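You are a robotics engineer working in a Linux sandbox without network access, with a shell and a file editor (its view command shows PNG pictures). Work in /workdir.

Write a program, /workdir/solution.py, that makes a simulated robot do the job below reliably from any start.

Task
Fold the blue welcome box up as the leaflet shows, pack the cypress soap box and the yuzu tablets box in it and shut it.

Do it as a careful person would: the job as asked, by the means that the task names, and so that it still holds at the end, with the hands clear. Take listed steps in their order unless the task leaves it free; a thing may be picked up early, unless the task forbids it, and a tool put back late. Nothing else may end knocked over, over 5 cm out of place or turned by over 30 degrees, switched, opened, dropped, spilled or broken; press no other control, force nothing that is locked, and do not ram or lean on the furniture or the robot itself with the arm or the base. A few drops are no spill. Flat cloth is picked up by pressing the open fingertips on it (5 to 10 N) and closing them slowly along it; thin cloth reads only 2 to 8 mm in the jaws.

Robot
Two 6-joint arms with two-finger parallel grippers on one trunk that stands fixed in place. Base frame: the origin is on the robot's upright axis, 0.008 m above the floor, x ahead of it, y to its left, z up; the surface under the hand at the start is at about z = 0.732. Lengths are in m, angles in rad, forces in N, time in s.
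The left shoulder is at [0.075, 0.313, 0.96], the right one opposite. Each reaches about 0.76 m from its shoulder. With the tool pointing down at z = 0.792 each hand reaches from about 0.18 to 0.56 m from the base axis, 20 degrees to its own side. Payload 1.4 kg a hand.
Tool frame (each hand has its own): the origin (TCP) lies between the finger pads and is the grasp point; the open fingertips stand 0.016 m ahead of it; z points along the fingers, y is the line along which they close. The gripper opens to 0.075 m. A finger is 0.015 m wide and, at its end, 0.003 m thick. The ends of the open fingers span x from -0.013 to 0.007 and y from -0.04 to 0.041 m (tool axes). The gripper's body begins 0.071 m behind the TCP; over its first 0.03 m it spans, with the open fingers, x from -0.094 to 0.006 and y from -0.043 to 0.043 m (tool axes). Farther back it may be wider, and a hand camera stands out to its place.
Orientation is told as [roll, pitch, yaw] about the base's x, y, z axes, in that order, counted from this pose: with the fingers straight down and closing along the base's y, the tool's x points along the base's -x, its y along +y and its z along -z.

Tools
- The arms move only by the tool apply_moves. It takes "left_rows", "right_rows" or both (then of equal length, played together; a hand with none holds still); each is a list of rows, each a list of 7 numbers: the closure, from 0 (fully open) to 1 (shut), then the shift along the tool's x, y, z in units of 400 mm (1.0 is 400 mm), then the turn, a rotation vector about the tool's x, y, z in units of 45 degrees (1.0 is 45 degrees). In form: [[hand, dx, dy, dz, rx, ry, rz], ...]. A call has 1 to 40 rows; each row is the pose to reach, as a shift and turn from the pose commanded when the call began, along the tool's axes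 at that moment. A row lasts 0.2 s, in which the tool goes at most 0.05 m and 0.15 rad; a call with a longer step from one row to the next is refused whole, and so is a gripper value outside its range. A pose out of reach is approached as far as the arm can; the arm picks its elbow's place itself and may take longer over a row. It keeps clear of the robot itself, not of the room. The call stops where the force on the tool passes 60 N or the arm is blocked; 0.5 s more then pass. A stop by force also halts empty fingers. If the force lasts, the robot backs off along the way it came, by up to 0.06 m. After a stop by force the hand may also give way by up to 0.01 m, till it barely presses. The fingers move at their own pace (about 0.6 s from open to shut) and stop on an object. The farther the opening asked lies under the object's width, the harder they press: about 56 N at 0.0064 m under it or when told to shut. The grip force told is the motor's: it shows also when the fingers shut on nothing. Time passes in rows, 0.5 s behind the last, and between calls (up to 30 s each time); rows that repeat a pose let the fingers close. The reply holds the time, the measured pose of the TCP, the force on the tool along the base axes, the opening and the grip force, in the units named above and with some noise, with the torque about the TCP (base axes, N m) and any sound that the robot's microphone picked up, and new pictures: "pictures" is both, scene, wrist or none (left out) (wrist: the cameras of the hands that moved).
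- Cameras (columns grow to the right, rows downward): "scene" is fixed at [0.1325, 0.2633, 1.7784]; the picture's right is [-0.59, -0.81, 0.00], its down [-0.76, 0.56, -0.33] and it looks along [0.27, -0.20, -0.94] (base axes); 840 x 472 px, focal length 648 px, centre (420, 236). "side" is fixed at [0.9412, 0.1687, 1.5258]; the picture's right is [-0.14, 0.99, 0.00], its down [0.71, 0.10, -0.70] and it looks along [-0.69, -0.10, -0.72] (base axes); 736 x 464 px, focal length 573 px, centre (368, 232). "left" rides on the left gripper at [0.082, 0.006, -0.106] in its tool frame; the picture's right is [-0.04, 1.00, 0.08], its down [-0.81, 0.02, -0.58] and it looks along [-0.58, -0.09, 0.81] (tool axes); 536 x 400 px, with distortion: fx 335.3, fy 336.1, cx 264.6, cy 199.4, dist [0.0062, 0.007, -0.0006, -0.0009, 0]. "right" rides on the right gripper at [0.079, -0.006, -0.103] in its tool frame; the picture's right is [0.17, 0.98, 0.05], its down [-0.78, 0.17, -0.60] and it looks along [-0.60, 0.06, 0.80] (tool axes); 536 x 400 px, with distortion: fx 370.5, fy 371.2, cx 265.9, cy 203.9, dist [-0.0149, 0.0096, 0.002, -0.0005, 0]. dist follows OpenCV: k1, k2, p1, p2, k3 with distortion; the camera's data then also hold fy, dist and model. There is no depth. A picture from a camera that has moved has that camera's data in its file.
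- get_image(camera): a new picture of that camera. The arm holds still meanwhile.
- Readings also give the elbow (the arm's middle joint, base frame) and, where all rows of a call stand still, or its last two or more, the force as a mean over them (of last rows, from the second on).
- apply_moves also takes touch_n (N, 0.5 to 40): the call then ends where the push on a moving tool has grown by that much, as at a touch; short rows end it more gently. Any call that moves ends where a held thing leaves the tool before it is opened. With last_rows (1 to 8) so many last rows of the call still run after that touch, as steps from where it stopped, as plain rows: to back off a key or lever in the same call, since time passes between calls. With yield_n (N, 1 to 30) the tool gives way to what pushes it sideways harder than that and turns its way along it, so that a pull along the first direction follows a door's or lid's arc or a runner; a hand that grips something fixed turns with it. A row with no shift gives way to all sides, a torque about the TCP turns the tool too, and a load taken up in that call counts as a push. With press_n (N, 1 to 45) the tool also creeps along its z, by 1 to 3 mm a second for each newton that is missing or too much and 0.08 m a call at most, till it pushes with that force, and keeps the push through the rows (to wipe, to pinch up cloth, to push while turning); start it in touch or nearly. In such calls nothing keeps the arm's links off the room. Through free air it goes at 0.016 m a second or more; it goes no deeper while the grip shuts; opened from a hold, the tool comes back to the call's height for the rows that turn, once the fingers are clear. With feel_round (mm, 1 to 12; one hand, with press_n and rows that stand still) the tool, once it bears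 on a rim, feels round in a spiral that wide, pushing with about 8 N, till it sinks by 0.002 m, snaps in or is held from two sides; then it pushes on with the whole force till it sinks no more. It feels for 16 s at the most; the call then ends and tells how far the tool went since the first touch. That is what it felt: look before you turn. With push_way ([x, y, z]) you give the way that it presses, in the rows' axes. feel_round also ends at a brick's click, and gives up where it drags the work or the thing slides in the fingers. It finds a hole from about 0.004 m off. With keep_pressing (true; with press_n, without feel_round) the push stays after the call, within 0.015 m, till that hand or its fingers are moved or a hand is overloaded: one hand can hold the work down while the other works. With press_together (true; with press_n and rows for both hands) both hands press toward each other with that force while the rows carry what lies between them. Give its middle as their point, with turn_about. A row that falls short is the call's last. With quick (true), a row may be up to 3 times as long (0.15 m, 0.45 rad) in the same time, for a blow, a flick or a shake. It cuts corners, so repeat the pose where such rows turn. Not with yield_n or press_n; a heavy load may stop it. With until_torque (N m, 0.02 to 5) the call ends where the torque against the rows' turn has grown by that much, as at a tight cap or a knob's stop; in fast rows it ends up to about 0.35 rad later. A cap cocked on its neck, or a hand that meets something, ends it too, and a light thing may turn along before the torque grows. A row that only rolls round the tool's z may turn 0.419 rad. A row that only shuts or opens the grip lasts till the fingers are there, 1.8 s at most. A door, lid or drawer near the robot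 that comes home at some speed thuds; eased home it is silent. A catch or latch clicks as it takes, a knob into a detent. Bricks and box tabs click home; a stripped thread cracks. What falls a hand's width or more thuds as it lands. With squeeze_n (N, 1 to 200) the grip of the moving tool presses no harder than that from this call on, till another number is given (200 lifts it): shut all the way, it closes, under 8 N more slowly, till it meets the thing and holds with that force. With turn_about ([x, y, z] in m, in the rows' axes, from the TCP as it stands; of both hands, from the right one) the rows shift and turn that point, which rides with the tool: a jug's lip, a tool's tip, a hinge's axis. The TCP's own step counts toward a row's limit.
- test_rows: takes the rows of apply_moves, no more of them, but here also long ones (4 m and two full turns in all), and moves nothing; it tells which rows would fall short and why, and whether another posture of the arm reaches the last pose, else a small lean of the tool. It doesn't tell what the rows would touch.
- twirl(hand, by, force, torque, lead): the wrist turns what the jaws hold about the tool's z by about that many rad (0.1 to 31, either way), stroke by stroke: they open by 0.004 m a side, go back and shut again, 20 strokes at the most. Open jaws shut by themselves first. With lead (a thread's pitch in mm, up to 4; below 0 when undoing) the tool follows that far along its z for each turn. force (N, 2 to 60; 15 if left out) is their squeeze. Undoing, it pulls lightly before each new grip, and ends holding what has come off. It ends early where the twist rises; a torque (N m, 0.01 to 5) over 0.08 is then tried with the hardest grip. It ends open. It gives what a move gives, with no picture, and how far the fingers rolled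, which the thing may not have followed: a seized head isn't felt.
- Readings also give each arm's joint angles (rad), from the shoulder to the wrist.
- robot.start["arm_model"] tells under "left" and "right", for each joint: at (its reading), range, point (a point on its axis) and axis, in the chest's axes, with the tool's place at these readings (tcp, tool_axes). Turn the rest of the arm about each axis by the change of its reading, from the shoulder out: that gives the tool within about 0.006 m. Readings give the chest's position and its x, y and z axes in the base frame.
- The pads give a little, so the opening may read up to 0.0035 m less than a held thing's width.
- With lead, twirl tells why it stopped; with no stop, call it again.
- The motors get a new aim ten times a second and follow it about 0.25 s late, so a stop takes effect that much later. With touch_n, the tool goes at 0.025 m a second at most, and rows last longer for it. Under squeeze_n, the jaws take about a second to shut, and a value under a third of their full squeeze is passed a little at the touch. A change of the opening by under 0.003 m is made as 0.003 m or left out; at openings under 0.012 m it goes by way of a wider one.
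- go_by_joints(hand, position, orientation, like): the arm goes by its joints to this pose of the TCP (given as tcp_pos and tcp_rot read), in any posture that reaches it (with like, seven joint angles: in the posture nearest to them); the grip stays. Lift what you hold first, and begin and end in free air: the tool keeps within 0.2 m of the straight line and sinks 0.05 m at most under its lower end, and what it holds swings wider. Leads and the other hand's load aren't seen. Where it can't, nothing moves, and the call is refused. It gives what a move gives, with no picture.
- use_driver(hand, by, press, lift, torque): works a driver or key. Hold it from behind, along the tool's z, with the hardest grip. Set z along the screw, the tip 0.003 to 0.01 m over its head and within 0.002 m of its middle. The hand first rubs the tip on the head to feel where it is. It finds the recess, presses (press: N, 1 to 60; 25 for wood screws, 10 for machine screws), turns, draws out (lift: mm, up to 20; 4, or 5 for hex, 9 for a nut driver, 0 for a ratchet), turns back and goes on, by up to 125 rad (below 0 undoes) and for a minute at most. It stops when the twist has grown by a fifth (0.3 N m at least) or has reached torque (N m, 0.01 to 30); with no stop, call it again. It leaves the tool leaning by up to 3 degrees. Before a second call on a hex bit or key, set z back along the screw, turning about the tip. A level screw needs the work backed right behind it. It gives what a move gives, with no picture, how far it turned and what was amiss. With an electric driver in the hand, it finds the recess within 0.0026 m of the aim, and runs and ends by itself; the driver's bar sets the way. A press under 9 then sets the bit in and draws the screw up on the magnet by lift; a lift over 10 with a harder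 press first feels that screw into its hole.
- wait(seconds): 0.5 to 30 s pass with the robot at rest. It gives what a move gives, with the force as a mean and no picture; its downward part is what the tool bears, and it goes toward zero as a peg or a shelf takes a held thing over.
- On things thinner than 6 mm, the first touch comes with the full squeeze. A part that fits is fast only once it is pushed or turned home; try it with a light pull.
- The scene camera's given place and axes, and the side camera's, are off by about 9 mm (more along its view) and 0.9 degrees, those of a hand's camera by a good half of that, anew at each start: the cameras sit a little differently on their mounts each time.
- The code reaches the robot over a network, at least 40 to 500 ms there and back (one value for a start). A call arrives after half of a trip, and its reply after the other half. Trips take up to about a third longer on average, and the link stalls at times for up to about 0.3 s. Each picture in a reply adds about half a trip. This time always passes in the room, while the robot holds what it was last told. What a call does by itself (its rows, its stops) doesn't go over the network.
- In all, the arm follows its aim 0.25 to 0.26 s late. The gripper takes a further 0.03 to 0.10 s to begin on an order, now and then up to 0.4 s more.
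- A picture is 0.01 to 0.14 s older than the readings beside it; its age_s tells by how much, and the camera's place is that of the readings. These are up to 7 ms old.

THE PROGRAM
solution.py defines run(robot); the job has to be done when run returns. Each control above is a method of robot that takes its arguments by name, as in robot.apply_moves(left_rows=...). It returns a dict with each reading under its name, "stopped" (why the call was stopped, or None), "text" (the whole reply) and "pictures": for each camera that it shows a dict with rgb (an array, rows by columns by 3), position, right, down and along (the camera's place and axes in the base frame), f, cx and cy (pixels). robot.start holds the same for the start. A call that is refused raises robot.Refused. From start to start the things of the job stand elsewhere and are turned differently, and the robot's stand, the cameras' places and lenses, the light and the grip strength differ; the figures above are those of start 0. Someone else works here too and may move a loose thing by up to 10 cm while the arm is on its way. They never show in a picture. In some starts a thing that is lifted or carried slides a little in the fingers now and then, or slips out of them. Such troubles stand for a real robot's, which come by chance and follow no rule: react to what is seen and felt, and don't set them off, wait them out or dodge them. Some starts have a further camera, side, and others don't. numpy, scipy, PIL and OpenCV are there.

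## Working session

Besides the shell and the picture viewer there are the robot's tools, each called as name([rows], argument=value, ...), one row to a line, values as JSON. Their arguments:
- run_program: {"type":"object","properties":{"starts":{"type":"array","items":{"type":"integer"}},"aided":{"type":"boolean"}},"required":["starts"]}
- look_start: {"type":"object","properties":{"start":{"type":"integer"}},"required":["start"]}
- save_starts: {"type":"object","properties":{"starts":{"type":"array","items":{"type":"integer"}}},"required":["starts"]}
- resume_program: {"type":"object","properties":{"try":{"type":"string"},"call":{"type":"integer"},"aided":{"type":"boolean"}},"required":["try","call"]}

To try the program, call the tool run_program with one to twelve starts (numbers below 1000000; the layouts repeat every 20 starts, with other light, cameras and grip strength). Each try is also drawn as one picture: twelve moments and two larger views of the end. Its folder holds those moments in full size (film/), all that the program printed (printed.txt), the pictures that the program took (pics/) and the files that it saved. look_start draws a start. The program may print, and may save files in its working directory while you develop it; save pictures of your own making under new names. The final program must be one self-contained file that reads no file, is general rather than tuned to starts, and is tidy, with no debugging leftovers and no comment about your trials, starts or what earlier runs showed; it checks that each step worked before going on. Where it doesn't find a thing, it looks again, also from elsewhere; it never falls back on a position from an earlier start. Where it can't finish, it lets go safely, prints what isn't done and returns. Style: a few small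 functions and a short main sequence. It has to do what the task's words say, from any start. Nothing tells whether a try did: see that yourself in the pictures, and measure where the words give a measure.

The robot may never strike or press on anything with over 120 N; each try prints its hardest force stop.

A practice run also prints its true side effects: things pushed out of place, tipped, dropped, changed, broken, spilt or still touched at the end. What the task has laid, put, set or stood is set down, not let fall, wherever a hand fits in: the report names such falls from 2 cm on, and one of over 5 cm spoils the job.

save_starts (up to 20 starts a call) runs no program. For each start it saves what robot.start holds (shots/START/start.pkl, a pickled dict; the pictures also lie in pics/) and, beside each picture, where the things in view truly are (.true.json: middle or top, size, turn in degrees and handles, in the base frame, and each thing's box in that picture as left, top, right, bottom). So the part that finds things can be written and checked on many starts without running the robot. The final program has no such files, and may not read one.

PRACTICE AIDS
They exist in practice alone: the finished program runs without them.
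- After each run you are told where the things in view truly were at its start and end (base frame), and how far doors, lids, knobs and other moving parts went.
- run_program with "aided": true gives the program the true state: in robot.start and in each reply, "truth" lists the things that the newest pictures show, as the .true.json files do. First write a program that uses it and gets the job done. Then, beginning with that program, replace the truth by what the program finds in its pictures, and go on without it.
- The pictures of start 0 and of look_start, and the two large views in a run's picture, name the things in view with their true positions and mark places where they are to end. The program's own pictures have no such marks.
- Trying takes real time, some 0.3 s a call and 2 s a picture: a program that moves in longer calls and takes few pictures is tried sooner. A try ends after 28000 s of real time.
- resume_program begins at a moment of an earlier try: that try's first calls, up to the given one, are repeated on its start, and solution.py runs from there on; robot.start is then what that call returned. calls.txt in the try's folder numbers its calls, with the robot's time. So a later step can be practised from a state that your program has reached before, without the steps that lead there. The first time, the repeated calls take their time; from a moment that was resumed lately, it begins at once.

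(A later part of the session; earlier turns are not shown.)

run_program(starts=[100,101,102,103,104,105,106,107,108,109,110,111], aided=false)

```text
start 100: the program ran to its end; ended at 1235 s after 613 calls; force stops 0; side effects: none; picture: runs/103_start100/film.png
truly, at the start (base frame, m): blue welcome box middle [0.265, -0.015, 0.734], turned -92.0 degrees; cypress soap box middle [0.455, -0.228, 0.741], turned -89.0 degrees; blue welcome box inside top [0.269, -0.015, 0.735], turned -92.0 degrees; yuzu tablets box middle [0.445, 0.401, 0.741], turned -53.0 degrees; blue pyjama top middle [0.569, 0.597, 0.766], its own corners (two of the hem, then the upper outer ends) [[0.597, 0.499, 0.735], [0.604, 0.591, 0.734], [0.644, 0.663, 0.736], [0.472, 0.566, 0.733]], the middle of its top edge [0.532, 0.693, 0.743], 23% lying open; blue welcome box right inner wall middle [0.26, -0.201, 0.734], turned to -0.0 degrees (shut 90.0, open 0.0); blue welcome box right wall top middle [0.261, -0.17, 0.734], turned to -0.0 degrees (shut 90.0, open 0.0); blue welcome box left inner wall middle [0.271, 0.171, 0.734], turned to -0.0 degrees (shut 90.0, open 0.0); blue welcome box right back ear middle [0.341, -0.13, 0.734], turned to 0.0 degrees (shut 90.0, open 0.0); blue welcome box right outer wall middle [0.262, -0.138, 0.734], turned to -0.0 degrees (shut 90.0, open 0.0); blue welcome box right lid wing middle [0.422, -0.123, 0.734], turned to 0.0 degrees (shut 90.0, open 0.0)
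truly, at the end (base frame, m): blue welcome box middle [0.381, 0.003, 0.734], turned -90.0 degrees; cypress soap box middle [0.393, 0.005, 0.744], turned 90.0 degrees; blue welcome box inside top [0.385, 0.003, 0.735], turned -90.0 degrees; yuzu tablets box middle [0.394, 0.005, 0.761], turned -91.0 degrees; blue welcome box right wall top middle [0.381, -0.088, 0.792], turned to 92.0 degrees (shut 90.0, open 0.0); blue welcome box left wall top middle [0.382, 0.093, 0.791], turned to 94.2 degrees (shut 90.0, open 0.0); blue welcome box right front ear middle [0.351, -0.087, 0.762], turned to 89.4 degrees (shut 90.0, open 0.0); blue welcome box left front ear middle [0.352, 0.093, 0.762], turned to 89.4 degrees (shut 90.0, open 0.0); blue welcome box right outer wall middle [0.38, -0.091, 0.763], turned to 89.5 degrees (shut 90.0, open 0.0); blue welcome box left outer wall middle [0.382, 0.096, 0.763], turned to 89.5 degrees (shut 90.0, open 0.0); blue welcome box right inner wall middle [0.381, -0.084, 0.763], turned to 87.3 degrees (shut 90.0, open 0.0); blue welcome box right lid wing middle [0.382, -0.079, 0.768], turned to 91.3 degrees (shut 90.0, open 0.0); blue welcome box left inner wall middle [0.382, 0.089, 0.763], turned to 85.1 degrees (shut 90.0, open 0.0); blue welcome box left lid wing middle [0.383, 0.084, 0.768], turned to 92.7 degrees (shut 90.0, open 0.0); blue welcome box right back ear middle [0.409, -0.088, 0.761], turned to 89.5 degrees (shut 90.0, open 0.0); blue welcome box left back ear middle [0.41, 0.092, 0.761], turned to 89.5 degrees (shut 90.0, open 0.0)
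truly, parts that move: blue welcome box right inner wall turns from 90 (shut) to 0 (open) degrees: -0 at the start, -0.1 to 110.9 on the way, 87.3 at the end; blue welcome box right wall top turns from 90 (shut) to 0 (open) degrees: -0 at the start, -0.5 to 98.4 on the way, 92 at the end; blue welcome box left inner wall turns from 90 (shut) to 0 (open) degrees: -0 at the start, -0 to 110.3 on the way, 85.1 at the end; blue welcome box right back ear turns from 90 (shut) to 0 (open) degrees: 0 at the start, -21.1 to 149.2 on the way, 89.5 at the end; blue welcome box right outer wall turns from 90 (shut) to 0 (open) degrees: -0 at the start, -0.2 to 90.4 on the way, 89.5 at the end; blue welcome box right lid wing turns from 90 (shut) to 0 (open) degrees: 0 at the start, -0.2 to 159.5 on the way, 91.3 at the end; blue welcome box left wall top turns from 90 (shut) to 0 (open) degrees: -0 at the start, -0 to 99 on the way, 94.2 at the end; blue welcome box left back ear turns from 90 (shut) to 0 (open) degrees: 0 at the start, -21.1 to 152.2 on the way, 89.5 at the end
The box is folded, packed and shut.

start 101: the program ran to its end; ended at 1131 s after 622 calls; force stops 0; side effects: none; picture: runs/103_start101/film.png
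truly, at the start (base frame, m): blue welcome box middle [0.379, -0.088, 0.733], turned -105.0 degrees; cypress soap box middle [0.518, -0.433, 0.742], turned 79.0 degrees; blue welcome box inside top [0.382, -0.089, 0.735], turned -105.0 degrees; yuzu tablets box middle [0.606, 0.207, 0.741], turned -7.0 degrees; blue welcome box right outer wall middle [0.346, -0.206, 0.733], turned to -0.0 degrees (shut 90.0, open 0.0); blue welcome box right wall top middle [0.338, -0.237, 0.733], turned to -0.0 degrees (shut 90.0, open 0.0); blue welcome box right inner wall middle [0.33, -0.267, 0.733], turned to -0.0 degrees (shut 90.0, open 0.0); blue welcome box right front ear middle [0.273, -0.175, 0.733], turned to -0.0 degrees (shut 90.0, open 0.0); blue welcome box right back ear middle [0.425, -0.217, 0.733], turned to 0.0 degrees (shut 90.0, open 0.0); blue welcome box front wall middle [0.301, -0.067, 0.733], turned to 0.0 degrees (shut 90.0, open 0.0); blue welcome box back wall middle [0.456, -0.109, 0.733], turned to -0.0 degrees (shut 90.0, open 0.0); blue welcome box right lid wing middle [0.506, -0.229, 0.733], turned to 0.0 degrees (shut 90.0, open 0.0); blue welcome box lid middle [0.532, -0.129, 0.733], turned to -0.0 degrees (shut 90.0, open 0.0); blue welcome box left front ear middle [0.332, 0.042, 0.733], turned to -0.0 degrees (shut 90.0, open 0.0); blue welcome box left outer wall middle [0.411, 0.031, 0.733], turned to -0.0 degrees (shut 90.0, open 0.0); blue welcome box left back ear middle [0.484, 0.0, 0.733], turned to 0.0 degrees (shut 90.0, open 0.0)
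truly, at the end (base frame, m): blue welcome box middle [0.38, 0.004, 0.733], turned -86.0 degrees; cypress soap box middle [0.391, 0.005, 0.745], turned 94.0 degrees; blue welcome box inside top [0.384, 0.004, 0.735], turned -86.0 degrees; yuzu tablets box middle [0.393, 0.005, 0.763], turned -86.0 degrees; blue welcome box left wall top middle [0.374, 0.094, 0.791], turned to 92.1 degrees (shut 90.0, open 0.0); blue welcome box right wall top middle [0.385, -0.087, 0.791], turned to 91.8 degrees (shut 90.0, open 0.0); blue welcome box left front ear middle [0.345, 0.092, 0.761], turned to 89.4 degrees (shut 90.0, open 0.0); blue welcome box right front ear middle [0.356, -0.088, 0.761], turned to 89.4 degrees (shut 90.0, open 0.0); blue welcome box left outer wall middle [0.374, 0.097, 0.763], turned to 89.5 degrees (shut 90.0, open 0.0); blue welcome box left inner wall middle [0.375, 0.09, 0.763], turned to 87.2 degrees (shut 90.0, open 0.0); blue welcome box left lid wing middle [0.376, 0.085, 0.768], turned to 92.4 degrees (shut 90.0, open 0.0); blue welcome box right outer wall middle [0.386, -0.09, 0.763], turned to 89.5 degrees (shut 90.0, open 0.0); blue welcome box right inner wall middle [0.385, -0.083, 0.763], turned to 87.5 degrees (shut 90.0, open 0.0); blue welcome box right lid wing middle [0.386, -0.077, 0.768], turned to 94.6 degrees (shut 90.0, open 0.0); blue welcome box left back ear middle [0.403, 0.095, 0.761], turned to 89.4 degrees (shut 90.0, open 0.0); blue welcome box right back ear middle [0.414, -0.085, 0.761], turned to 89.5 degrees (shut 90.0, open 0.0)
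truly, parts that move: blue welcome box right outer wall turns from 90 (shut) to 0 (open) degrees: -0 at the start, -0.1 to 90.4 on the way, 89.5 at the end; blue welcome box right wall top turns from 90 (shut) to 0 (open) degrees: -0 at the start, -0.5 to 93.4 on the way, 91.8 at the end; blue welcome box right inner wall turns from 90 (shut) to 0 (open) degrees: -0 at the start, -0 to 110.6 on the way, 87.5 at the end; blue welcome box right front ear turns from 90 (shut) to 0 (open) degrees: -0 at the start, -24.3 to 150.8 on the way, 89.4 at the end; blue welcome box right back ear turns from 90 (shut) to 0 (open) degrees: 0 at the start, -13.8 to 149.7 on the way, 89.5 at the end; blue welcome box front wall turns from 90 (shut) to 0 (open) degrees: 0 at the start, 0 to 147 on the way, 89.3 at the end; blue welcome box back wall turns from 90 (shut) to 0 (open) degrees: -0 at the start, -0 to 142.7 on the way, 91.2 at the end; blue welcome box right lid wing turns from 90 (shut) to 0 (open) degrees: 0 at the start, 0 to 165.1 on the way, 94.6 at the end
The box is folded, packed and shut.

start 102: the program ran to its end; ended at 1128 s after 587 calls; force stops 0; side effects: none; picture: runs/103_start102/film.png
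truly, at the start (base frame, m): blue welcome box middle [0.424, -0.014, 0.733], turned -55.0 degrees; cypress soap box middle [0.575, -0.233, 0.741], turned -16.0 degrees; blue welcome box inside top [0.428, -0.012, 0.735], turned -55.0 degrees; yuzu tablets box middle [0.501, 0.308, 0.739], turned 144.0 degrees; blue welcome box left inner wall middle [0.318, 0.139, 0.733], turned to -0.0 degrees (shut 90.0, open 0.0); blue welcome box left wall top middle [0.336, 0.114, 0.733], turned to -0.0 degrees (shut 90.0, open 0.0); blue welcome box left outer wall middle [0.355, 0.087, 0.733], turned to -0.0 degrees (shut 90.0, open 0.0); blue welcome box left front ear middle [0.295, 0.034, 0.733], turned to -0.0 degrees (shut 90.0, open 0.0); blue welcome box left back ear middle [0.425, 0.124, 0.733], turned to 0.0 degrees (shut 90.0, open 0.0); blue welcome box front wall middle [0.358, -0.059, 0.733], turned to 0.0 degrees (shut 90.0, open 0.0); blue welcome box left lid wing middle [0.497, 0.162, 0.733], turned to 0.0 degrees (shut 90.0, open 0.0); blue welcome box back wall middle [0.491, 0.032, 0.733], turned to -0.0 degrees (shut 90.0, open 0.0); blue welcome box lid middle [0.555, 0.077, 0.733], turned to -0.0 degrees (shut 90.0, open 0.0); blue welcome box right front ear middle [0.423, -0.151, 0.733], turned to -0.0 degrees (shut 90.0, open 0.0); blue welcome box right outer wall middle [0.494, -0.115, 0.733], turned to -0.0 degrees (shut 90.0, open 0.0); blue welcome box right back ear middle [0.553, -0.061, 0.733], turned to 0.0 degrees (shut 90.0, open 0.0)
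truly, at the end (base frame, m): blue welcome box middle [0.384, 0.007, 0.733], turned -87.0 degrees; cypress soap box middle [0.397, 0.008, 0.744], turned 92.0 degrees; blue welcome box inside top [0.388, 0.007, 0.735], turned -87.0 degrees; yuzu tablets box middle [0.396, -0.003, 0.761], turned 93.0 degrees; blue welcome box left wall top middle [0.38, 0.097, 0.791], turned to 94.1 degrees (shut 90.0, open 0.0); blue welcome box right wall top middle [0.389, -0.083, 0.791], turned to 93.1 degrees (shut 90.0, open 0.0); blue welcome box left front ear middle [0.351, 0.095, 0.761], turned to 89.4 degrees (shut 90.0, open 0.0); blue welcome box right front ear middle [0.36, -0.085, 0.761], turned to 89.4 degrees (shut 90.0, open 0.0); blue welcome box left outer wall middle [0.38, 0.1, 0.762], turned to 89.5 degrees (shut 90.0, open 0.0); blue welcome box left inner wall middle [0.38, 0.093, 0.763], turned to 85.2 degrees (shut 90.0, open 0.0); blue welcome box left lid wing middle [0.381, 0.088, 0.768], turned to 91.6 degrees (shut 90.0, open 0.0); blue welcome box right outer wall middle [0.389, -0.087, 0.762], turned to 89.5 degrees (shut 90.0, open 0.0); blue welcome box right inner wall middle [0.389, -0.08, 0.763], turned to 86.2 degrees (shut 90.0, open 0.0); blue welcome box right lid wing middle [0.39, -0.075, 0.768], turned to 90.6 degrees (shut 90.0, open 0.0); blue welcome box left back ear middle [0.408, 0.098, 0.76], turned to 89.5 degrees (shut 90.0, open 0.0); blue welcome box right back ear middle [0.417, -0.082, 0.76], turned to 89.5 degrees (shut 90.0, open 0.0)
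truly, parts that move: blue welcome box left inner wall turns from 90 (shut) to 0 (open) degrees: -0 at the start, -0 to 111 on the way, 85.2 at the end; blue welcome box left wall top turns from 90 (shut) to 0 (open) degrees: -0 at the start, -0 to 99.6 on the way, 94.1 at the end; blue welcome box left outer wall turns from 90 (shut) to 0 (open) degrees: -0 at the start, -0 to 90.5 on the way, 89.5 at the end; blue welcome box left front ear turns from 90 (shut) to 0 (open) degrees: -0 at the start, -22.8 to 150.8 on the way, 89.4 at the end; blue welcome box left back ear turns from 90 (shut) to 0 (open) degrees: 0 at the start, -25 to 148 on the way, 89.5 at the end; blue welcome box front wall turns from 90 (shut) to 0 (open) degrees: 0 at the start, 0 to 146.4 on the way, 89.3 at the end; blue welcome box left lid wing turns from 90 (shut) to 0 (open) degrees: 0 at the start, 0 to 159.5 on the way, 91.6 at the end; blue welcome box back wall turns from 90 (shut) to 0 (open) degrees: -0 at the start, -0 to 147 on the way, 91.1 at the end
The box is folded, packed and shut.

start 103: the program ran to its end; ended at 1128 s after 556 calls; force stops 0; side effects: none; picture: runs/103_start103/film.png
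truly, at the start (base frame, m): blue welcome box middle [0.312, 0.087, 0.739], turned -86.0 degrees; cypress soap box middle [0.396, -0.213, 0.747], turned 151.0 degrees; blue welcome box inside top [0.316, 0.087, 0.74], turned -86.0 degrees; yuzu tablets box middle [0.488, 0.367, 0.745], turned -16.0 degrees; blue welcome box right front ear middle [0.241, -0.031, 0.739], turned to -0.0 degrees (shut 90.0, open 0.0); blue welcome box right wall top middle [0.322, -0.068, 0.739], turned to -0.0 degrees (shut 90.0, open 0.0); blue welcome box right outer wall middle [0.32, -0.036, 0.739], turned to -0.0 degrees (shut 90.0, open 0.0); blue welcome box right inner wall middle [0.324, -0.099, 0.739], turned to -0.0 degrees (shut 90.0, open 0.0); blue welcome box right back ear middle [0.398, -0.021, 0.739], turned to 0.0 degrees (shut 90.0, open 0.0); blue welcome box front wall middle [0.232, 0.081, 0.739], turned to 0.0 degrees (shut 90.0, open 0.0); blue welcome box left wall top middle [0.302, 0.241, 0.739], turned to -0.0 degrees (shut 90.0, open 0.0); blue welcome box left outer wall middle [0.305, 0.209, 0.739], turned to -0.0 degrees (shut 90.0, open 0.0); blue welcome box left inner wall middle [0.3, 0.273, 0.739], turned to -0.0 degrees (shut 90.0, open 0.0); blue welcome box left back ear middle [0.384, 0.204, 0.739], turned to 0.0 degrees (shut 90.0, open 0.0); blue welcome box back wall middle [0.393, 0.092, 0.739], turned to -0.0 degrees (shut 90.0, open 0.0); blue welcome box left front ear middle [0.226, 0.194, 0.739], turned to -0.0 degrees (shut 90.0, open 0.0)
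truly, at the end (base frame, m): blue welcome box middle [0.385, -0.008, 0.739], turned -88.0 degrees; cypress soap box middle [0.397, -0.008, 0.75], turned -87.0 degrees; blue welcome box inside top [0.389, -0.008, 0.74], turned -88.0 degrees; yuzu tablets box middle [0.396, -0.012, 0.767], turned -87.0 degrees; blue welcome box right wall top middle [0.388, -0.098, 0.796], turned to 92.4 degrees (shut 90.0, open 0.0); blue welcome box left wall top middle [0.382, 0.082, 0.796], turned to 94.1 degrees (shut 90.0, open 0.0); blue welcome box right front ear middle [0.358, -0.099, 0.766], turned to 89.4 degrees (shut 90.0, open 0.0); blue welcome box left front ear middle [0.352, 0.081, 0.766], turned to 89.4 degrees (shut 90.0, open 0.0); blue welcome box right outer wall middle [0.388, -0.102, 0.768], turned to 89.5 degrees (shut 90.0, open 0.0); blue welcome box left outer wall middle [0.381, 0.085, 0.768], turned to 89.5 degrees (shut 90.0, open 0.0); blue welcome box right inner wall middle [0.388, -0.095, 0.768], turned to 86.9 degrees (shut 90.0, open 0.0); blue welcome box right lid wing middle [0.389, -0.09, 0.773], turned to 91.8 degrees (shut 90.0, open 0.0); blue welcome box left inner wall middle [0.382, 0.078, 0.768], turned to 85.2 degrees (shut 90.0, open 0.0); blue welcome box left lid wing middle [0.383, 0.073, 0.773], turned to 92.5 degrees (shut 90.0, open 0.0); blue welcome box left back ear middle [0.41, 0.083, 0.766], turned to 89.4 degrees (shut 90.0, open 0.0); blue welcome box right back ear middle [0.416, -0.097, 0.766], turned to 89.5 degrees (shut 90.0, open 0.0)
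truly, parts that move: blue welcome box right front ear turns from 90 (shut) to 0 (open) degrees: -0 at the start, -16.9 to 150 on the way, 89.4 at the end; blue welcome box right wall top turns from 90 (shut) to 0 (open) degrees: -0 at the start, -0.5 to 95.9 on the way, 92.4 at the end; blue welcome box right outer wall turns from 90 (shut) to 0 (open) degrees: -0 at the start, -0.7 to 90.4 on the way, 89.5 at the end; blue welcome box right inner wall turns from 90 (shut) to 0 (open) degrees: -0 at the start, -0 to 111.4 on the way, 86.9 at the end; blue welcome box right back ear turns from 90 (shut) to 0 (open) degrees: 0 at the start, -16.2 to 149.5 on the way, 89.5 at the end; blue welcome box front wall turns from 90 (shut) to 0 (open) degrees: 0 at the start, 0 to 144.4 on the way, 89.3 at the end; blue welcome box left wall top turns from 90 (shut) to 0 (open) degrees: -0 at the start, -0 to 99.6 on the way, 94.1 at the end; blue welcome box left outer wall turns from 90 (shut) to 0 (open) degrees: -0 at the start, -0 to 90.5 on the way, 89.5 at the end
The box is folded, packed and shut.

start 104: the program ran to its end; ended at 1041 s after 544 calls; force stops 0; side effects: none; picture: runs/103_start104/film.png
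truly, at the start (base frame, m): blue welcome box middle [0.308, -0.063, 0.748], turned -111.0 degrees; cypress soap box middle [0.447, -0.425, 0.757], turned -121.0 degrees; blue welcome box inside top [0.312, -0.065, 0.75], turned -111.0 degrees; yuzu tablets box middle [0.563, 0.277, 0.754], turned -95.0 degrees; blue welcome box left wall top middle [0.362, 0.082, 0.748], turned to -0.0 degrees (shut 90.0, open 0.0); blue welcome box left outer wall middle [0.351, 0.051, 0.748], turned to -0.0 degrees (shut 90.0, open 0.0); blue welcome box left inner wall middle [0.373, 0.111, 0.748], turned to -0.0 degrees (shut 90.0, open 0.0); blue welcome box left front ear middle [0.273, 0.07, 0.748], turned to -0.0 degrees (shut 90.0, open 0.0); blue welcome box left back ear middle [0.421, 0.014, 0.748], turned to 0.0 degrees (shut 90.0, open 0.0); blue welcome box front wall middle [0.233, -0.035, 0.748], turned to 0.0 degrees (shut 90.0, open 0.0); blue welcome box back wall middle [0.383, -0.092, 0.748], turned to -0.0 degrees (shut 90.0, open 0.0); blue welcome box left lid wing middle [0.494, -0.023, 0.748], turned to 0.0 degrees (shut 90.0, open 0.0); blue welcome box right inner wall middle [0.242, -0.238, 0.748], turned to -0.0 degrees (shut 90.0, open 0.0); blue welcome box lid middle [0.457, -0.119, 0.748], turned to -0.0 degrees (shut 90.0, open 0.0); blue welcome box right front ear middle [0.194, -0.141, 0.748], turned to -0.0 degrees (shut 90.0, open 0.0); blue welcome box right outer wall middle [0.265, -0.178, 0.748], turned to -0.0 degrees (shut 90.0, open 0.0)
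truly, at the end (base frame, m): blue welcome box middle [0.401, 0.002, 0.748], turned -92.0 degrees; cypress soap box middle [0.41, 0.002, 0.76], turned -92.0 degrees; blue welcome box inside top [0.405, 0.002, 0.75], turned -92.0 degrees; yuzu tablets box middle [0.412, -0.007, 0.777], turned 88.0 degrees; blue welcome box left wall top middle [0.404, 0.092, 0.806], turned to 94.1 degrees (shut 90.0, open 0.0); blue welcome box left front ear middle [0.374, 0.093, 0.776], turned to 89.4 degrees (shut 90.0, open 0.0); blue welcome box right wall top middle [0.398, -0.088, 0.806], turned to 92.3 degrees (shut 90.0, open 0.0); blue welcome box left outer wall middle [0.404, 0.096, 0.778], turned to 89.5 degrees (shut 90.0, open 0.0); blue welcome box right front ear middle [0.369, -0.087, 0.776], turned to 89.4 degrees (shut 90.0, open 0.0); blue welcome box left lid wing middle [0.404, 0.084, 0.786], turned to 89.8 degrees (shut 90.0, open 0.0); blue welcome box left inner wall middle [0.404, 0.088, 0.778], turned to 85.1 degrees (shut 90.0, open 0.0); blue welcome box right outer wall middle [0.398, -0.091, 0.778], turned to 89.5 degrees (shut 90.0, open 0.0); blue welcome box right lid wing middle [0.399, -0.08, 0.786], turned to 90.8 degrees (shut 90.0, open 0.0); blue welcome box right inner wall middle [0.398, -0.084, 0.778], turned to 87.0 degrees (shut 90.0, open 0.0); blue welcome box left back ear middle [0.432, 0.091, 0.776], turned to 89.5 degrees (shut 90.0, open 0.0); blue welcome box right back ear middle [0.427, -0.089, 0.776], turned to 89.5 degrees (shut 90.0, open 0.0)
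truly, parts that move: blue welcome box left wall top turns from 90 (shut) to 0 (open) degrees: -0 at the start, -0 to 99.5 on the way, 94.1 at the end; blue welcome box left outer wall turns from 90 (shut) to 0 (open) degrees: -0 at the start, -0 to 90.4 on the way, 89.5 at the end; blue welcome box left inner wall turns from 90 (shut) to 0 (open) degrees: -0 at the start, -0 to 110.6 on the way, 85.1 at the end; blue welcome box left front ear turns from 90 (shut) to 0 (open) degrees: -0 at the start, -7.9 to 150.6 on the way, 89.4 at the end; blue welcome box left back ear turns from 90 (shut) to 0 (open) degrees: 0 at the start, -8.7 to 148.3 on the way, 89.5 at the end; blue welcome box front wall turns from 90 (shut) to 0 (open) degrees: 0 at the start, 0 to 140.9 on the way, 89.2 at the end; blue welcome box back wall turns from 90 (shut) to 0 (open) degrees: -0 at the start, -0 to 141.4 on the way, 91.1 at the end; blue welcome box left lid wing turns from 90 (shut) to 0 (open) degrees: 0 at the start, 0 to 156.4 on the way, 89.8 at the end
The box is folded, packed and shut.

start 105: the program ran to its end; ended at 1225 s after 657 calls; force stops 0; side effects: none; picture: runs/103_start105/film.png
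truly, at the start (base frame, m): blue welcome box middle [0.271, 0.055, 0.739], turned -107.0 degrees; cypress soap box middle [0.454, -0.253, 0.746], turned -10.0 degrees; blue welcome box inside top [0.275, 0.054, 0.74], turned -107.0 degrees; yuzu tablets box middle [0.531, 0.332, 0.745], turned -165.0 degrees; blue welcome box right back ear middle [0.314, -0.075, 0.739], turned to 0.0 degrees (shut 90.0, open 0.0); blue welcome box right lid wing middle [0.394, -0.09, 0.739], turned to 0.0 degrees (shut 90.0, open 0.0); blue welcome box right outer wall middle [0.236, -0.062, 0.739], turned to -0.0 degrees (shut 90.0, open 0.0); blue welcome box right wall top middle [0.226, -0.093, 0.739], turned to -0.0 degrees (shut 90.0, open 0.0); blue welcome box right inner wall middle [0.217, -0.123, 0.739], turned to -0.0 degrees (shut 90.0, open 0.0); blue welcome box back wall middle [0.349, 0.032, 0.739], turned to -0.0 degrees (shut 90.0, open 0.0); blue welcome box lid middle [0.424, 0.009, 0.739], turned to -0.0 degrees (shut 90.0, open 0.0); blue welcome box right front ear middle [0.163, -0.029, 0.739], turned to -0.0 degrees (shut 90.0, open 0.0); blue welcome box tuck flap middle [0.496, -0.013, 0.739], turned to -0.0 degrees (shut 90.0, open 0.0); blue welcome box front wall middle [0.195, 0.079, 0.739], turned to 0.0 degrees (shut 90.0, open 0.0); blue welcome box left back ear middle [0.38, 0.14, 0.739], turned to 0.0 degrees (shut 90.0, open 0.0); blue welcome box left lid wing middle [0.454, 0.107, 0.739], turned to 0.0 degrees (shut 90.0, open 0.0)
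truly, at the end (base frame, m): blue welcome box middle [0.371, -0.006, 0.739], turned -88.0 degrees; cypress soap box middle [0.386, -0.008, 0.749], turned 92.0 degrees; blue welcome box inside top [0.375, -0.006, 0.74], turned -88.0 degrees; yuzu tablets box middle [0.387, -0.007, 0.766], turned 92.0 degrees; blue welcome box right wall top middle [0.374, -0.097, 0.796], turned to 94.5 degrees (shut 90.0, open 0.0); blue welcome box left wall top middle [0.368, 0.084, 0.796], turned to 92.2 degrees (shut 90.0, open 0.0); blue welcome box right outer wall middle [0.374, -0.1, 0.768], turned to 89.5 degrees (shut 90.0, open 0.0); blue welcome box left front ear middle [0.339, 0.083, 0.766], turned to 89.4 degrees (shut 90.0, open 0.0); blue welcome box right inner wall middle [0.374, -0.093, 0.768], turned to 84.8 degrees (shut 90.0, open 0.0); blue welcome box right lid wing middle [0.375, -0.087, 0.773], turned to 93.7 degrees (shut 90.0, open 0.0); blue welcome box left outer wall middle [0.368, 0.087, 0.768], turned to 89.5 degrees (shut 90.0, open 0.0); blue welcome box left inner wall middle [0.368, 0.08, 0.768], turned to 87.1 degrees (shut 90.0, open 0.0); blue welcome box left lid wing middle [0.37, 0.075, 0.773], turned to 91.4 degrees (shut 90.0, open 0.0); blue welcome box right back ear middle [0.402, -0.096, 0.766], turned to 89.5 degrees (shut 90.0, open 0.0); blue welcome box left back ear middle [0.397, 0.085, 0.766], turned to 89.4 degrees (shut 90.0, open 0.0); blue welcome box front wall middle [0.319, -0.008, 0.767], turned to 89.3 degrees (shut 90.0, open 0.0)
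truly, parts that move: blue welcome box right back ear turns from 90 (shut) to 0 (open) degrees: 0 at the start, -14.8 to 149.3 on the way, 89.5 at the end; blue welcome box right lid wing turns from 90 (shut) to 0 (open) degrees: 0 at the start, 0 to 163.1 on the way, 93.7 at the end; blue welcome box right outer wall turns from 90 (shut) to 0 (open) degrees: -0 at the start, -0 to 90.3 on the way, 89.5 at the end; blue welcome box right wall top turns from 90 (shut) to 0 (open) degrees: -0 at the start, -0.6 to 94.9 on the way, 94.5 at the end; blue welcome box right inner wall turns from 90 (shut) to 0 (open) degrees: -0 at the start, -0 to 110.6 on the way, 84.8 at the end; blue welcome box back wall turns from 90 (shut) to 0 (open) degrees: -0 at the start, -0 to 143.1 on the way, 91.1 at the end; blue welcome box lid turns from 90 (shut) to 0 (open) degrees: -0 at the start, -8.6 to 91.5 on the way, 91.5 at the end; blue welcome box right front ear turns from 90 (shut) to 0 (open) degrees: -0 at the start, -23.1 to 149.1 on the way, 89.5 at the end
The box is folded, packed and shut.

start 106: the program ran to its end; ended at 1202 s after 645 calls; force stops 0; side effects: none; picture: runs/103_start106/film.png
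truly, at the start (base frame, m): blue welcome box middle [0.29, 0.174, 0.74], turned -82.0 degrees; cypress soap box middle [0.439, -0.124, 0.747], turned -144.0 degrees; blue welcome box inside top [0.294, 0.175, 0.742], turned -82.0 degrees; yuzu tablets box middle [0.399, 0.504, 0.747], turned 149.0 degrees; blue welcome box left inner wall middle [0.265, 0.359, 0.74], turned to -0.0 degrees (shut 90.0, open 0.0); blue welcome box left wall top middle [0.269, 0.328, 0.74], turned to -0.0 degrees (shut 90.0, open 0.0); blue welcome box left front ear middle [0.196, 0.275, 0.74], turned to -0.0 degrees (shut 90.0, open 0.0); blue welcome box left outer wall middle [0.273, 0.296, 0.74], turned to -0.0 degrees (shut 90.0, open 0.0); blue welcome box right inner wall middle [0.316, -0.01, 0.74], turned to -0.0 degrees (shut 90.0, open 0.0); blue welcome box left back ear middle [0.353, 0.297, 0.74], turned to 0.0 degrees (shut 90.0, open 0.0); blue pyjama top middle [0.406, 0.788, 0.773], its own corners (two of the hem, then the upper outer ends) [[0.452, 0.698, 0.742], [0.441, 0.789, 0.74], [0.466, 0.867, 0.743], [0.317, 0.739, 0.74]], the middle of its top edge [0.351, 0.875, 0.749], 23% lying open; blue welcome box right wall top middle [0.311, 0.021, 0.74], turned to -0.0 degrees (shut 90.0, open 0.0); blue welcome box left lid wing middle [0.434, 0.298, 0.74], turned to 0.0 degrees (shut 90.0, open 0.0)
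truly, at the end (base frame, m): blue welcome box middle [0.377, 0.0, 0.74], turned -90.0 degrees; cypress soap box middle [0.39, 0.001, 0.75], turned -90.0 degrees; blue welcome box inside top [0.381, 0.0, 0.742], turned -90.0 degrees; yuzu tablets box middle [0.389, -0.004, 0.768], turned 91.0 degrees; blue welcome box right wall top middle [0.378, -0.09, 0.798], turned to 92.5 degrees (shut 90.0, open 0.0); blue welcome box left wall top middle [0.377, 0.09, 0.798], turned to 94.1 degrees (shut 90.0, open 0.0); blue welcome box right front ear middle [0.348, -0.09, 0.768], turned to 89.4 degrees (shut 90.0, open 0.0); blue welcome box left front ear middle [0.347, 0.09, 0.768], turned to 89.4 degrees (shut 90.0, open 0.0); blue welcome box right outer wall middle [0.378, -0.093, 0.769], turned to 89.5 degrees (shut 90.0, open 0.0); blue welcome box right inner wall middle [0.378, -0.086, 0.77], turned to 86.8 degrees (shut 90.0, open 0.0); blue welcome box right lid wing middle [0.379, -0.081, 0.775], turned to 93.1 degrees (shut 90.0, open 0.0); blue welcome box left outer wall middle [0.377, 0.094, 0.769], turned to 89.5 degrees (shut 90.0, open 0.0); blue welcome box left inner wall middle [0.377, 0.086, 0.77], turned to 85.1 degrees (shut 90.0, open 0.0); blue welcome box left lid wing middle [0.378, 0.081, 0.775], turned to 91.9 degrees (shut 90.0, open 0.0); blue welcome box right back ear middle [0.406, -0.09, 0.767], turned to 89.5 degrees (shut 90.0, open 0.0); blue welcome box left back ear middle [0.405, 0.09, 0.767], turned to 89.5 degrees (shut 90.0, open 0.0)
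truly, parts that move: blue welcome box left inner wall turns from 90 (shut) to 0 (open) degrees: -0 at the start, -0 to 111.3 on the way, 85.1 at the end; blue welcome box left wall top turns from 90 (shut) to 0 (open) degrees: -0 at the start, -0 to 99.6 on the way, 94.1 at the end; blue welcome box left front ear turns from 90 (shut) to 0 (open) degrees: -0 at the start, -12.3 to 156.8 on the way, 89.4 at the end; blue welcome box left outer wall turns from 90 (shut) to 0 (open) degrees: -0 at the start, -0 to 90.5 on the way, 89.5 at the end; blue welcome box right inner wall turns from 90 (shut) to 0 (open) degrees: -0 at the start, -0 to 110.3 on the way, 86.8 at the end; blue welcome box left back ear turns from 90 (shut) to 0 (open) degrees: 0 at the start, -17.3 to 147.3 on the way, 89.5 at the end; blue welcome box right wall top turns from 90 (shut) to 0 (open) degrees: -0 at the start, -0.5 to 98.8 on the way, 92.5 at the end; blue welcome box left lid wing turns from 90 (shut) to 0 (open) degrees: 0 at the start, -0.3 to 160 on the way, 91.9 at the end
The box is folded, packed and shut.

start 107: the program ran to its end; ended at 1364 s after 671 calls; force stops 0; side effects: none; picture: runs/103_start107/film.png
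truly, at the start (base frame, m): blue welcome box middle [0.351, -0.049, 0.735], turned -125.0 degrees; cypress soap box middle [0.482, -0.322, 0.743], turned -16.0 degrees; blue welcome box inside top [0.354, -0.051, 0.736], turned -125.0 degrees; yuzu tablets box middle [0.415, 0.289, 0.741], turned -123.0 degrees; blue welcome box left front ear middle [0.35, 0.089, 0.735], turned to -0.0 degrees (shut 90.0, open 0.0); blue welcome box front wall middle [0.285, -0.003, 0.735], turned to 0.0 degrees (shut 90.0, open 0.0); blue welcome box left outer wall middle [0.421, 0.052, 0.735], turned to -0.0 degrees (shut 90.0, open 0.0); blue welcome box left wall top middle [0.439, 0.078, 0.735], turned to -0.0 degrees (shut 90.0, open 0.0); blue welcome box left inner wall middle [0.457, 0.104, 0.735], turned to -0.0 degrees (shut 90.0, open 0.0); blue welcome box left back ear middle [0.48, -0.002, 0.735], turned to 0.0 degrees (shut 90.0, open 0.0); blue welcome box right front ear middle [0.221, -0.095, 0.735], turned to -0.0 degrees (shut 90.0, open 0.0); blue welcome box back wall middle [0.417, -0.095, 0.735], turned to -0.0 degrees (shut 90.0, open 0.0); blue welcome box right outer wall middle [0.28, -0.149, 0.735], turned to -0.0 degrees (shut 90.0, open 0.0); blue welcome box left lid wing middle [0.541, -0.056, 0.735], turned to 0.0 degrees (shut 90.0, open 0.0); blue welcome box right wall top middle [0.262, -0.176, 0.735], turned to -0.0 degrees (shut 90.0, open 0.0); welcome box leaflet middle [0.67, 0.092, 0.866], turned -74.0 degrees
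truly, at the end (base frame, m): blue welcome box middle [0.381, 0.003, 0.735], turned -91.0 degrees; cypress soap box middle [0.395, 0.004, 0.746], turned 89.0 degrees; blue welcome box inside top [0.385, 0.003, 0.736], turned -91.0 degrees; yuzu tablets box middle [0.393, 0.0, 0.763], turned 89.0 degrees; blue welcome box left wall top middle [0.382, 0.093, 0.792], turned to 92.2 degrees (shut 90.0, open 0.0); blue welcome box right wall top middle [0.381, -0.087, 0.792], turned to 94.2 degrees (shut 90.0, open 0.0); blue welcome box left front ear middle [0.353, 0.094, 0.762], turned to 89.4 degrees (shut 90.0, open 0.0); blue welcome box right front ear middle [0.351, -0.087, 0.762], turned to 89.4 degrees (shut 90.0, open 0.0); blue welcome box left outer wall middle [0.382, 0.097, 0.764], turned to 89.5 degrees (shut 90.0, open 0.0); blue welcome box right outer wall middle [0.381, -0.09, 0.764], turned to 89.5 degrees (shut 90.0, open 0.0); blue welcome box left inner wall middle [0.382, 0.09, 0.764], turned to 87.1 degrees (shut 90.0, open 0.0); blue welcome box left lid wing middle [0.383, 0.085, 0.769], turned to 91.3 degrees (shut 90.0, open 0.0); blue welcome box right inner wall middle [0.381, -0.083, 0.764], turned to 85.0 degrees (shut 90.0, open 0.0); blue welcome box right lid wing middle [0.382, -0.078, 0.769], turned to 92.6 degrees (shut 90.0, open 0.0); blue welcome box left back ear middle [0.411, 0.093, 0.762], turned to 89.5 degrees (shut 90.0, open 0.0); blue welcome box right back ear middle [0.409, -0.087, 0.762], turned to 89.5 degrees (shut 90.0, open 0.0)
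truly, parts that move: blue welcome box left front ear turns from 90 (shut) to 0 (open) degrees: -0 at the start, -22.4 to 153.8 on the way, 89.4 at the end; blue welcome box front wall turns from 90 (shut) to 0 (open) degrees: 0 at the start, 0 to 146.2 on the way, 89.3 at the end; blue welcome box left outer wall turns from 90 (shut) to 0 (open) degrees: -0 at the start, -0.1 to 90.4 on the way, 89.5 at the end; blue welcome box left wall top turns from 90 (shut) to 0 (open) degrees: -0 at the start, -0.1 to 99.7 on the way, 92.2 at the end; blue welcome box left inner wall turns from 90 (shut) to 0 (open) degrees: -0 at the start, -0.1 to 110.7 on the way, 87.1 at the end; blue welcome box left back ear turns from 90 (shut) to 0 (open) degrees: 0 at the start, -26.2 to 148.3 on the way, 89.5 at the end; blue welcome box right front ear turns from 90 (shut) to 0 (open) degrees: -0 at the start, -22.4 to 151.8 on the way, 89.4 at the end; blue welcome box back wall turns from 90 (shut) to 0 (open) degrees: -0 at the start, -0 to 147.2 on the way, 91.1 at the end
The box is folded, packed and shut.

start 108: the program ran to its end; ended at 1093 s after 526 calls; force stops 0; side effects: none; picture: runs/103_start108/film.png
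truly, at the start (base frame, m): blue welcome box middle [0.337, 0.084, 0.74], turned -122.0 degrees; cypress soap box middle [0.466, -0.296, 0.747], turned -92.0 degrees; blue welcome box inside top [0.34, 0.082, 0.742], turned -122.0 degrees; yuzu tablets box middle [0.549, 0.358, 0.747], turned -83.0 degrees; blue welcome box left front ear middle [0.329, 0.221, 0.74], turned to -0.0 degrees (shut 90.0, open 0.0); blue welcome box left inner wall middle [0.436, 0.242, 0.74], turned to -0.0 degrees (shut 90.0, open 0.0); blue welcome box right inner wall middle [0.238, -0.074, 0.74], turned to -0.0 degrees (shut 90.0, open 0.0); blue welcome box left wall top middle [0.419, 0.215, 0.74], turned to -0.0 degrees (shut 90.0, open 0.0); blue welcome box right lid wing middle [0.418, -0.088, 0.74], turned to 0.0 degrees (shut 90.0, open 0.0)
truly, at the end (base frame, m): blue welcome box middle [0.379, 0.015, 0.74], turned -90.0 degrees; cypress soap box middle [0.39, 0.016, 0.75], turned -90.0 degrees; blue welcome box inside top [0.383, 0.015, 0.742], turned -90.0 degrees; yuzu tablets box middle [0.394, 0.011, 0.768], turned -90.0 degrees; blue welcome box left wall top middle [0.378, 0.106, 0.798], turned to 94.0 degrees (shut 90.0, open 0.0); blue welcome box left front ear middle [0.349, 0.105, 0.768], turned to 89.4 degrees (shut 90.0, open 0.0); blue welcome box right wall top middle [0.379, -0.075, 0.798], turned to 93.2 degrees (shut 90.0, open 0.0); blue welcome box left outer wall middle [0.378, 0.109, 0.769], turned to 89.5 degrees (shut 90.0, open 0.0); blue welcome box left lid wing middle [0.379, 0.097, 0.775], turned to 91.9 degrees (shut 90.0, open 0.0); blue welcome box left inner wall middle [0.378, 0.102, 0.769], turned to 85.2 degrees (shut 90.0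, open 0.0); blue welcome box right front ear middle [0.35, -0.075, 0.768], turned to 89.4 degrees (shut 90.0, open 0.0); blue welcome box right outer wall middle [0.379, -0.078, 0.769], turned to 89.5 degrees (shut 90.0, open 0.0); blue welcome box left back ear middle [0.406, 0.106, 0.767], turned to 89.5 degrees (shut 90.0, open 0.0); blue welcome box right inner wall middle [0.379, -0.071, 0.77], turned to 86.1 degrees (shut 90.0, open 0.0); blue welcome box right lid wing middle [0.38, -0.066, 0.775], turned to 91.9 degrees (shut 90.0, open 0.0); blue welcome box right back ear middle [0.408, -0.074, 0.767], turned to 89.5 degrees (shut 90.0, open 0.0)
truly, parts that move: blue welcome box left front ear turns from 90 (shut) to 0 (open) degrees: -0 at the start, -22 to 151.3 on the way, 89.4 at the end; blue welcome box left inner wall turns from 90 (shut) to 0 (open) degrees: -0 at the start, -0 to 109.7 on the way, 85.2 at the end; blue welcome box right inner wall turns from 90 (shut) to 0 (open) degrees: -0 at the start, -0 to 111.5 on the way, 86.1 at the end; blue welcome box left wall top turns from 90 (shut) to 0 (open) degrees: -0 at the start, -0 to 99.5 on the way, 94 at the end; blue welcome box right lid wing turns from 90 (shut) to 0 (open) degrees: 0 at the start, 0 to 159.8 on the way, 91.9 at the end; blue welcome box left outer wall turns from 90 (shut) to 0 (open) degrees: -0 at the start, -0 to 90.5 on the way, 89.5 at the end; blue welcome box front wall turns from 90 (shut) to 0 (open) degrees: 0 at the start, 0 to 146.1 on the way, 89.3 at the end; blue welcome box left back ear turns from 90 (shut) to 0 (open) degrees: 0 at the start, -24.1 to 147.8 on the way, 89.5 at the end
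The box is folded, packed and shut.

start 109: the program ran to its end; ended at 1129 s after 502 calls; force stops 0; side effects: none; picture: runs/103_start109/film.png
truly, at the start (base frame, m): blue welcome box middle [0.345, 0.054, 0.749], turned -93.0 degrees; cypress soap box middle [0.515, -0.247, 0.757], turned 140.0 degrees; blue welcome box inside top [0.349, 0.054, 0.751], turned -93.0 degrees; yuzu tablets box middle [0.573, 0.34, 0.756], turned 129.0 degrees; blue welcome box right wall top middle [0.336, -0.101, 0.749], turned to -0.0 degrees (shut 90.0, open 0.0); blue welcome box right outer wall middle [0.338, -0.068, 0.749], turned to -0.0 degrees (shut 90.0, open 0.0); blue welcome box right inner wall middle [0.334, -0.132, 0.749], turned to -0.0 degrees (shut 90.0, open 0.0); blue welcome box right front ear middle [0.26, -0.054, 0.749], turned to -0.0 degrees (shut 90.0, open 0.0); blue welcome box right back ear middle [0.418, -0.063, 0.749], turned to 0.0 degrees (shut 90.0, open 0.0); blue welcome box front wall middle [0.265, 0.059, 0.749], turned to 0.0 degrees (shut 90.0, open 0.0); blue welcome box back wall middle [0.426, 0.049, 0.749], turned to -0.0 degrees (shut 90.0, open 0.0); blue welcome box right lid wing middle [0.499, -0.058, 0.749], turned to 0.0 degrees (shut 90.0, open 0.0); blue welcome box lid middle [0.505, 0.045, 0.749], turned to -0.0 degrees (shut 90.0, open 0.0); blue welcome box left inner wall middle [0.356, 0.24, 0.749], turned to -0.0 degrees (shut 90.0, open 0.0); blue welcome box left front ear middle [0.273, 0.171, 0.749], turned to -0.0 degrees (shut 90.0, open 0.0); blue welcome box left outer wall middle [0.352, 0.176, 0.749], turned to -0.0 degrees (shut 90.0, open 0.0)
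truly, at the end (base frame, m): blue welcome box middle [0.387, 0.013, 0.749], turned -92.0 degrees; cypress soap box middle [0.397, 0.013, 0.76], turned -92.0 degrees; blue welcome box inside top [0.391, 0.013, 0.751], turned -92.0 degrees; yuzu tablets box middle [0.401, 0.008, 0.778], turned 88.0 degrees; blue welcome box left wall top middle [0.389, 0.103, 0.807], turned to 94.2 degrees (shut 90.0, open 0.0); blue welcome box left front ear middle [0.36, 0.104, 0.777], turned to 89.4 degrees (shut 90.0, open 0.0); blue welcome box right wall top middle [0.384, -0.077, 0.807], turned to 92.1 degrees (shut 90.0, open 0.0); blue welcome box left outer wall middle [0.389, 0.107, 0.778], turned to 89.5 degrees (shut 90.0, open 0.0); blue welcome box left lid wing middle [0.39, 0.094, 0.784], turned to 92.4 degrees (shut 90.0, open 0.0); blue welcome box left inner wall middle [0.389, 0.1, 0.778], turned to 85.1 degrees (shut 90.0, open 0.0); blue welcome box right front ear middle [0.355, -0.076, 0.777], turned to 89.4 degrees (shut 90.0, open 0.0); blue welcome box right outer wall middle [0.384, -0.08, 0.778], turned to 89.5 degrees (shut 90.0, open 0.0); blue welcome box right inner wall middle [0.384, -0.073, 0.779], turned to 87.2 degrees (shut 90.0, open 0.0); blue welcome box right lid wing middle [0.385, -0.068, 0.784], turned to 92.0 degrees (shut 90.0, open 0.0); blue welcome box left back ear middle [0.418, 0.102, 0.776], turned to 89.5 degrees (shut 90.0, open 0.0); blue welcome box right back ear middle [0.413, -0.078, 0.776], turned to 89.5 degrees (shut 90.0, open 0.0)
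truly, parts that move: blue welcome box right wall top turns from 90 (shut) to 0 (open) degrees: -0 at the start, -0.5 to 98.2 on the way, 92.1 at the end; blue welcome box right outer wall turns from 90 (shut) to 0 (open) degrees: -0 at the start, -0.1 to 90.4 on the way, 89.5 at the end; blue welcome box right inner wall turns from 90 (shut) to 0 (open) degrees: -0 at the start, -0 to 110.7 on the way, 87.2 at the end; blue welcome box right front ear turns from 90 (shut) to 0 (open) degrees: -0 at the start, -21.5 to 150.9 on the way, 89.4 at the end; blue welcome box right back ear turns from 90 (shut) to 0 (open) degrees: 0 at the start, -20 to 149.2 on the way, 89.5 at the end; blue welcome box front wall turns from 90 (shut) to 0 (open) degrees: 0 at the start, 0 to 145.9 on the way, 89.2 at the end; blue welcome box back wall turns from 90 (shut) to 0 (open) degrees: -0 at the start, -0 to 145.1 on the way, 91.2 at the end; blue welcome box right lid wing turns from 90 (shut) to 0 (open) degrees: 0 at the start, 0 to 161.7 on the way, 92 at the end
The box is folded, packed and shut.

start 110: the program ran to its end; ended at 1143 s after 598 calls; force stops 0; side effects: none; picture: runs/103_start110/film.png
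truly, at the start (base frame, m): blue welcome box middle [0.394, 0.13, 0.739], turned -95.0 degrees; cypress soap box middle [0.581, -0.092, 0.746], turned 88.0 degrees; blue welcome box inside top [0.398, 0.13, 0.74], turned -95.0 degrees; yuzu tablets box middle [0.56, 0.368, 0.745], turned 99.0 degrees; blue welcome box left inner wall middle [0.411, 0.316, 0.739], turned to -0.0 degrees (shut 90.0, open 0.0); blue welcome box left wall top middle [0.408, 0.284, 0.739], turned to -0.0 degrees (shut 90.0, open 0.0); blue welcome box left front ear middle [0.326, 0.249, 0.739], turned to -0.0 degrees (shut 90.0, open 0.0); blue pyjama top middle [0.609, 0.72, 0.771], its own corners (two of the hem, then the upper outer ends) [[0.648, 0.625, 0.741], [0.645, 0.717, 0.739], [0.677, 0.793, 0.741], [0.516, 0.679, 0.738]], the middle of its top edge [0.563, 0.811, 0.748], 23% lying open; blue welcome box left outer wall middle [0.405, 0.252, 0.739], turned to -0.0 degrees (shut 90.0, open 0.0); blue welcome box right inner wall middle [0.377, -0.055, 0.739], turned to -0.0 degrees (shut 90.0, open 0.0)
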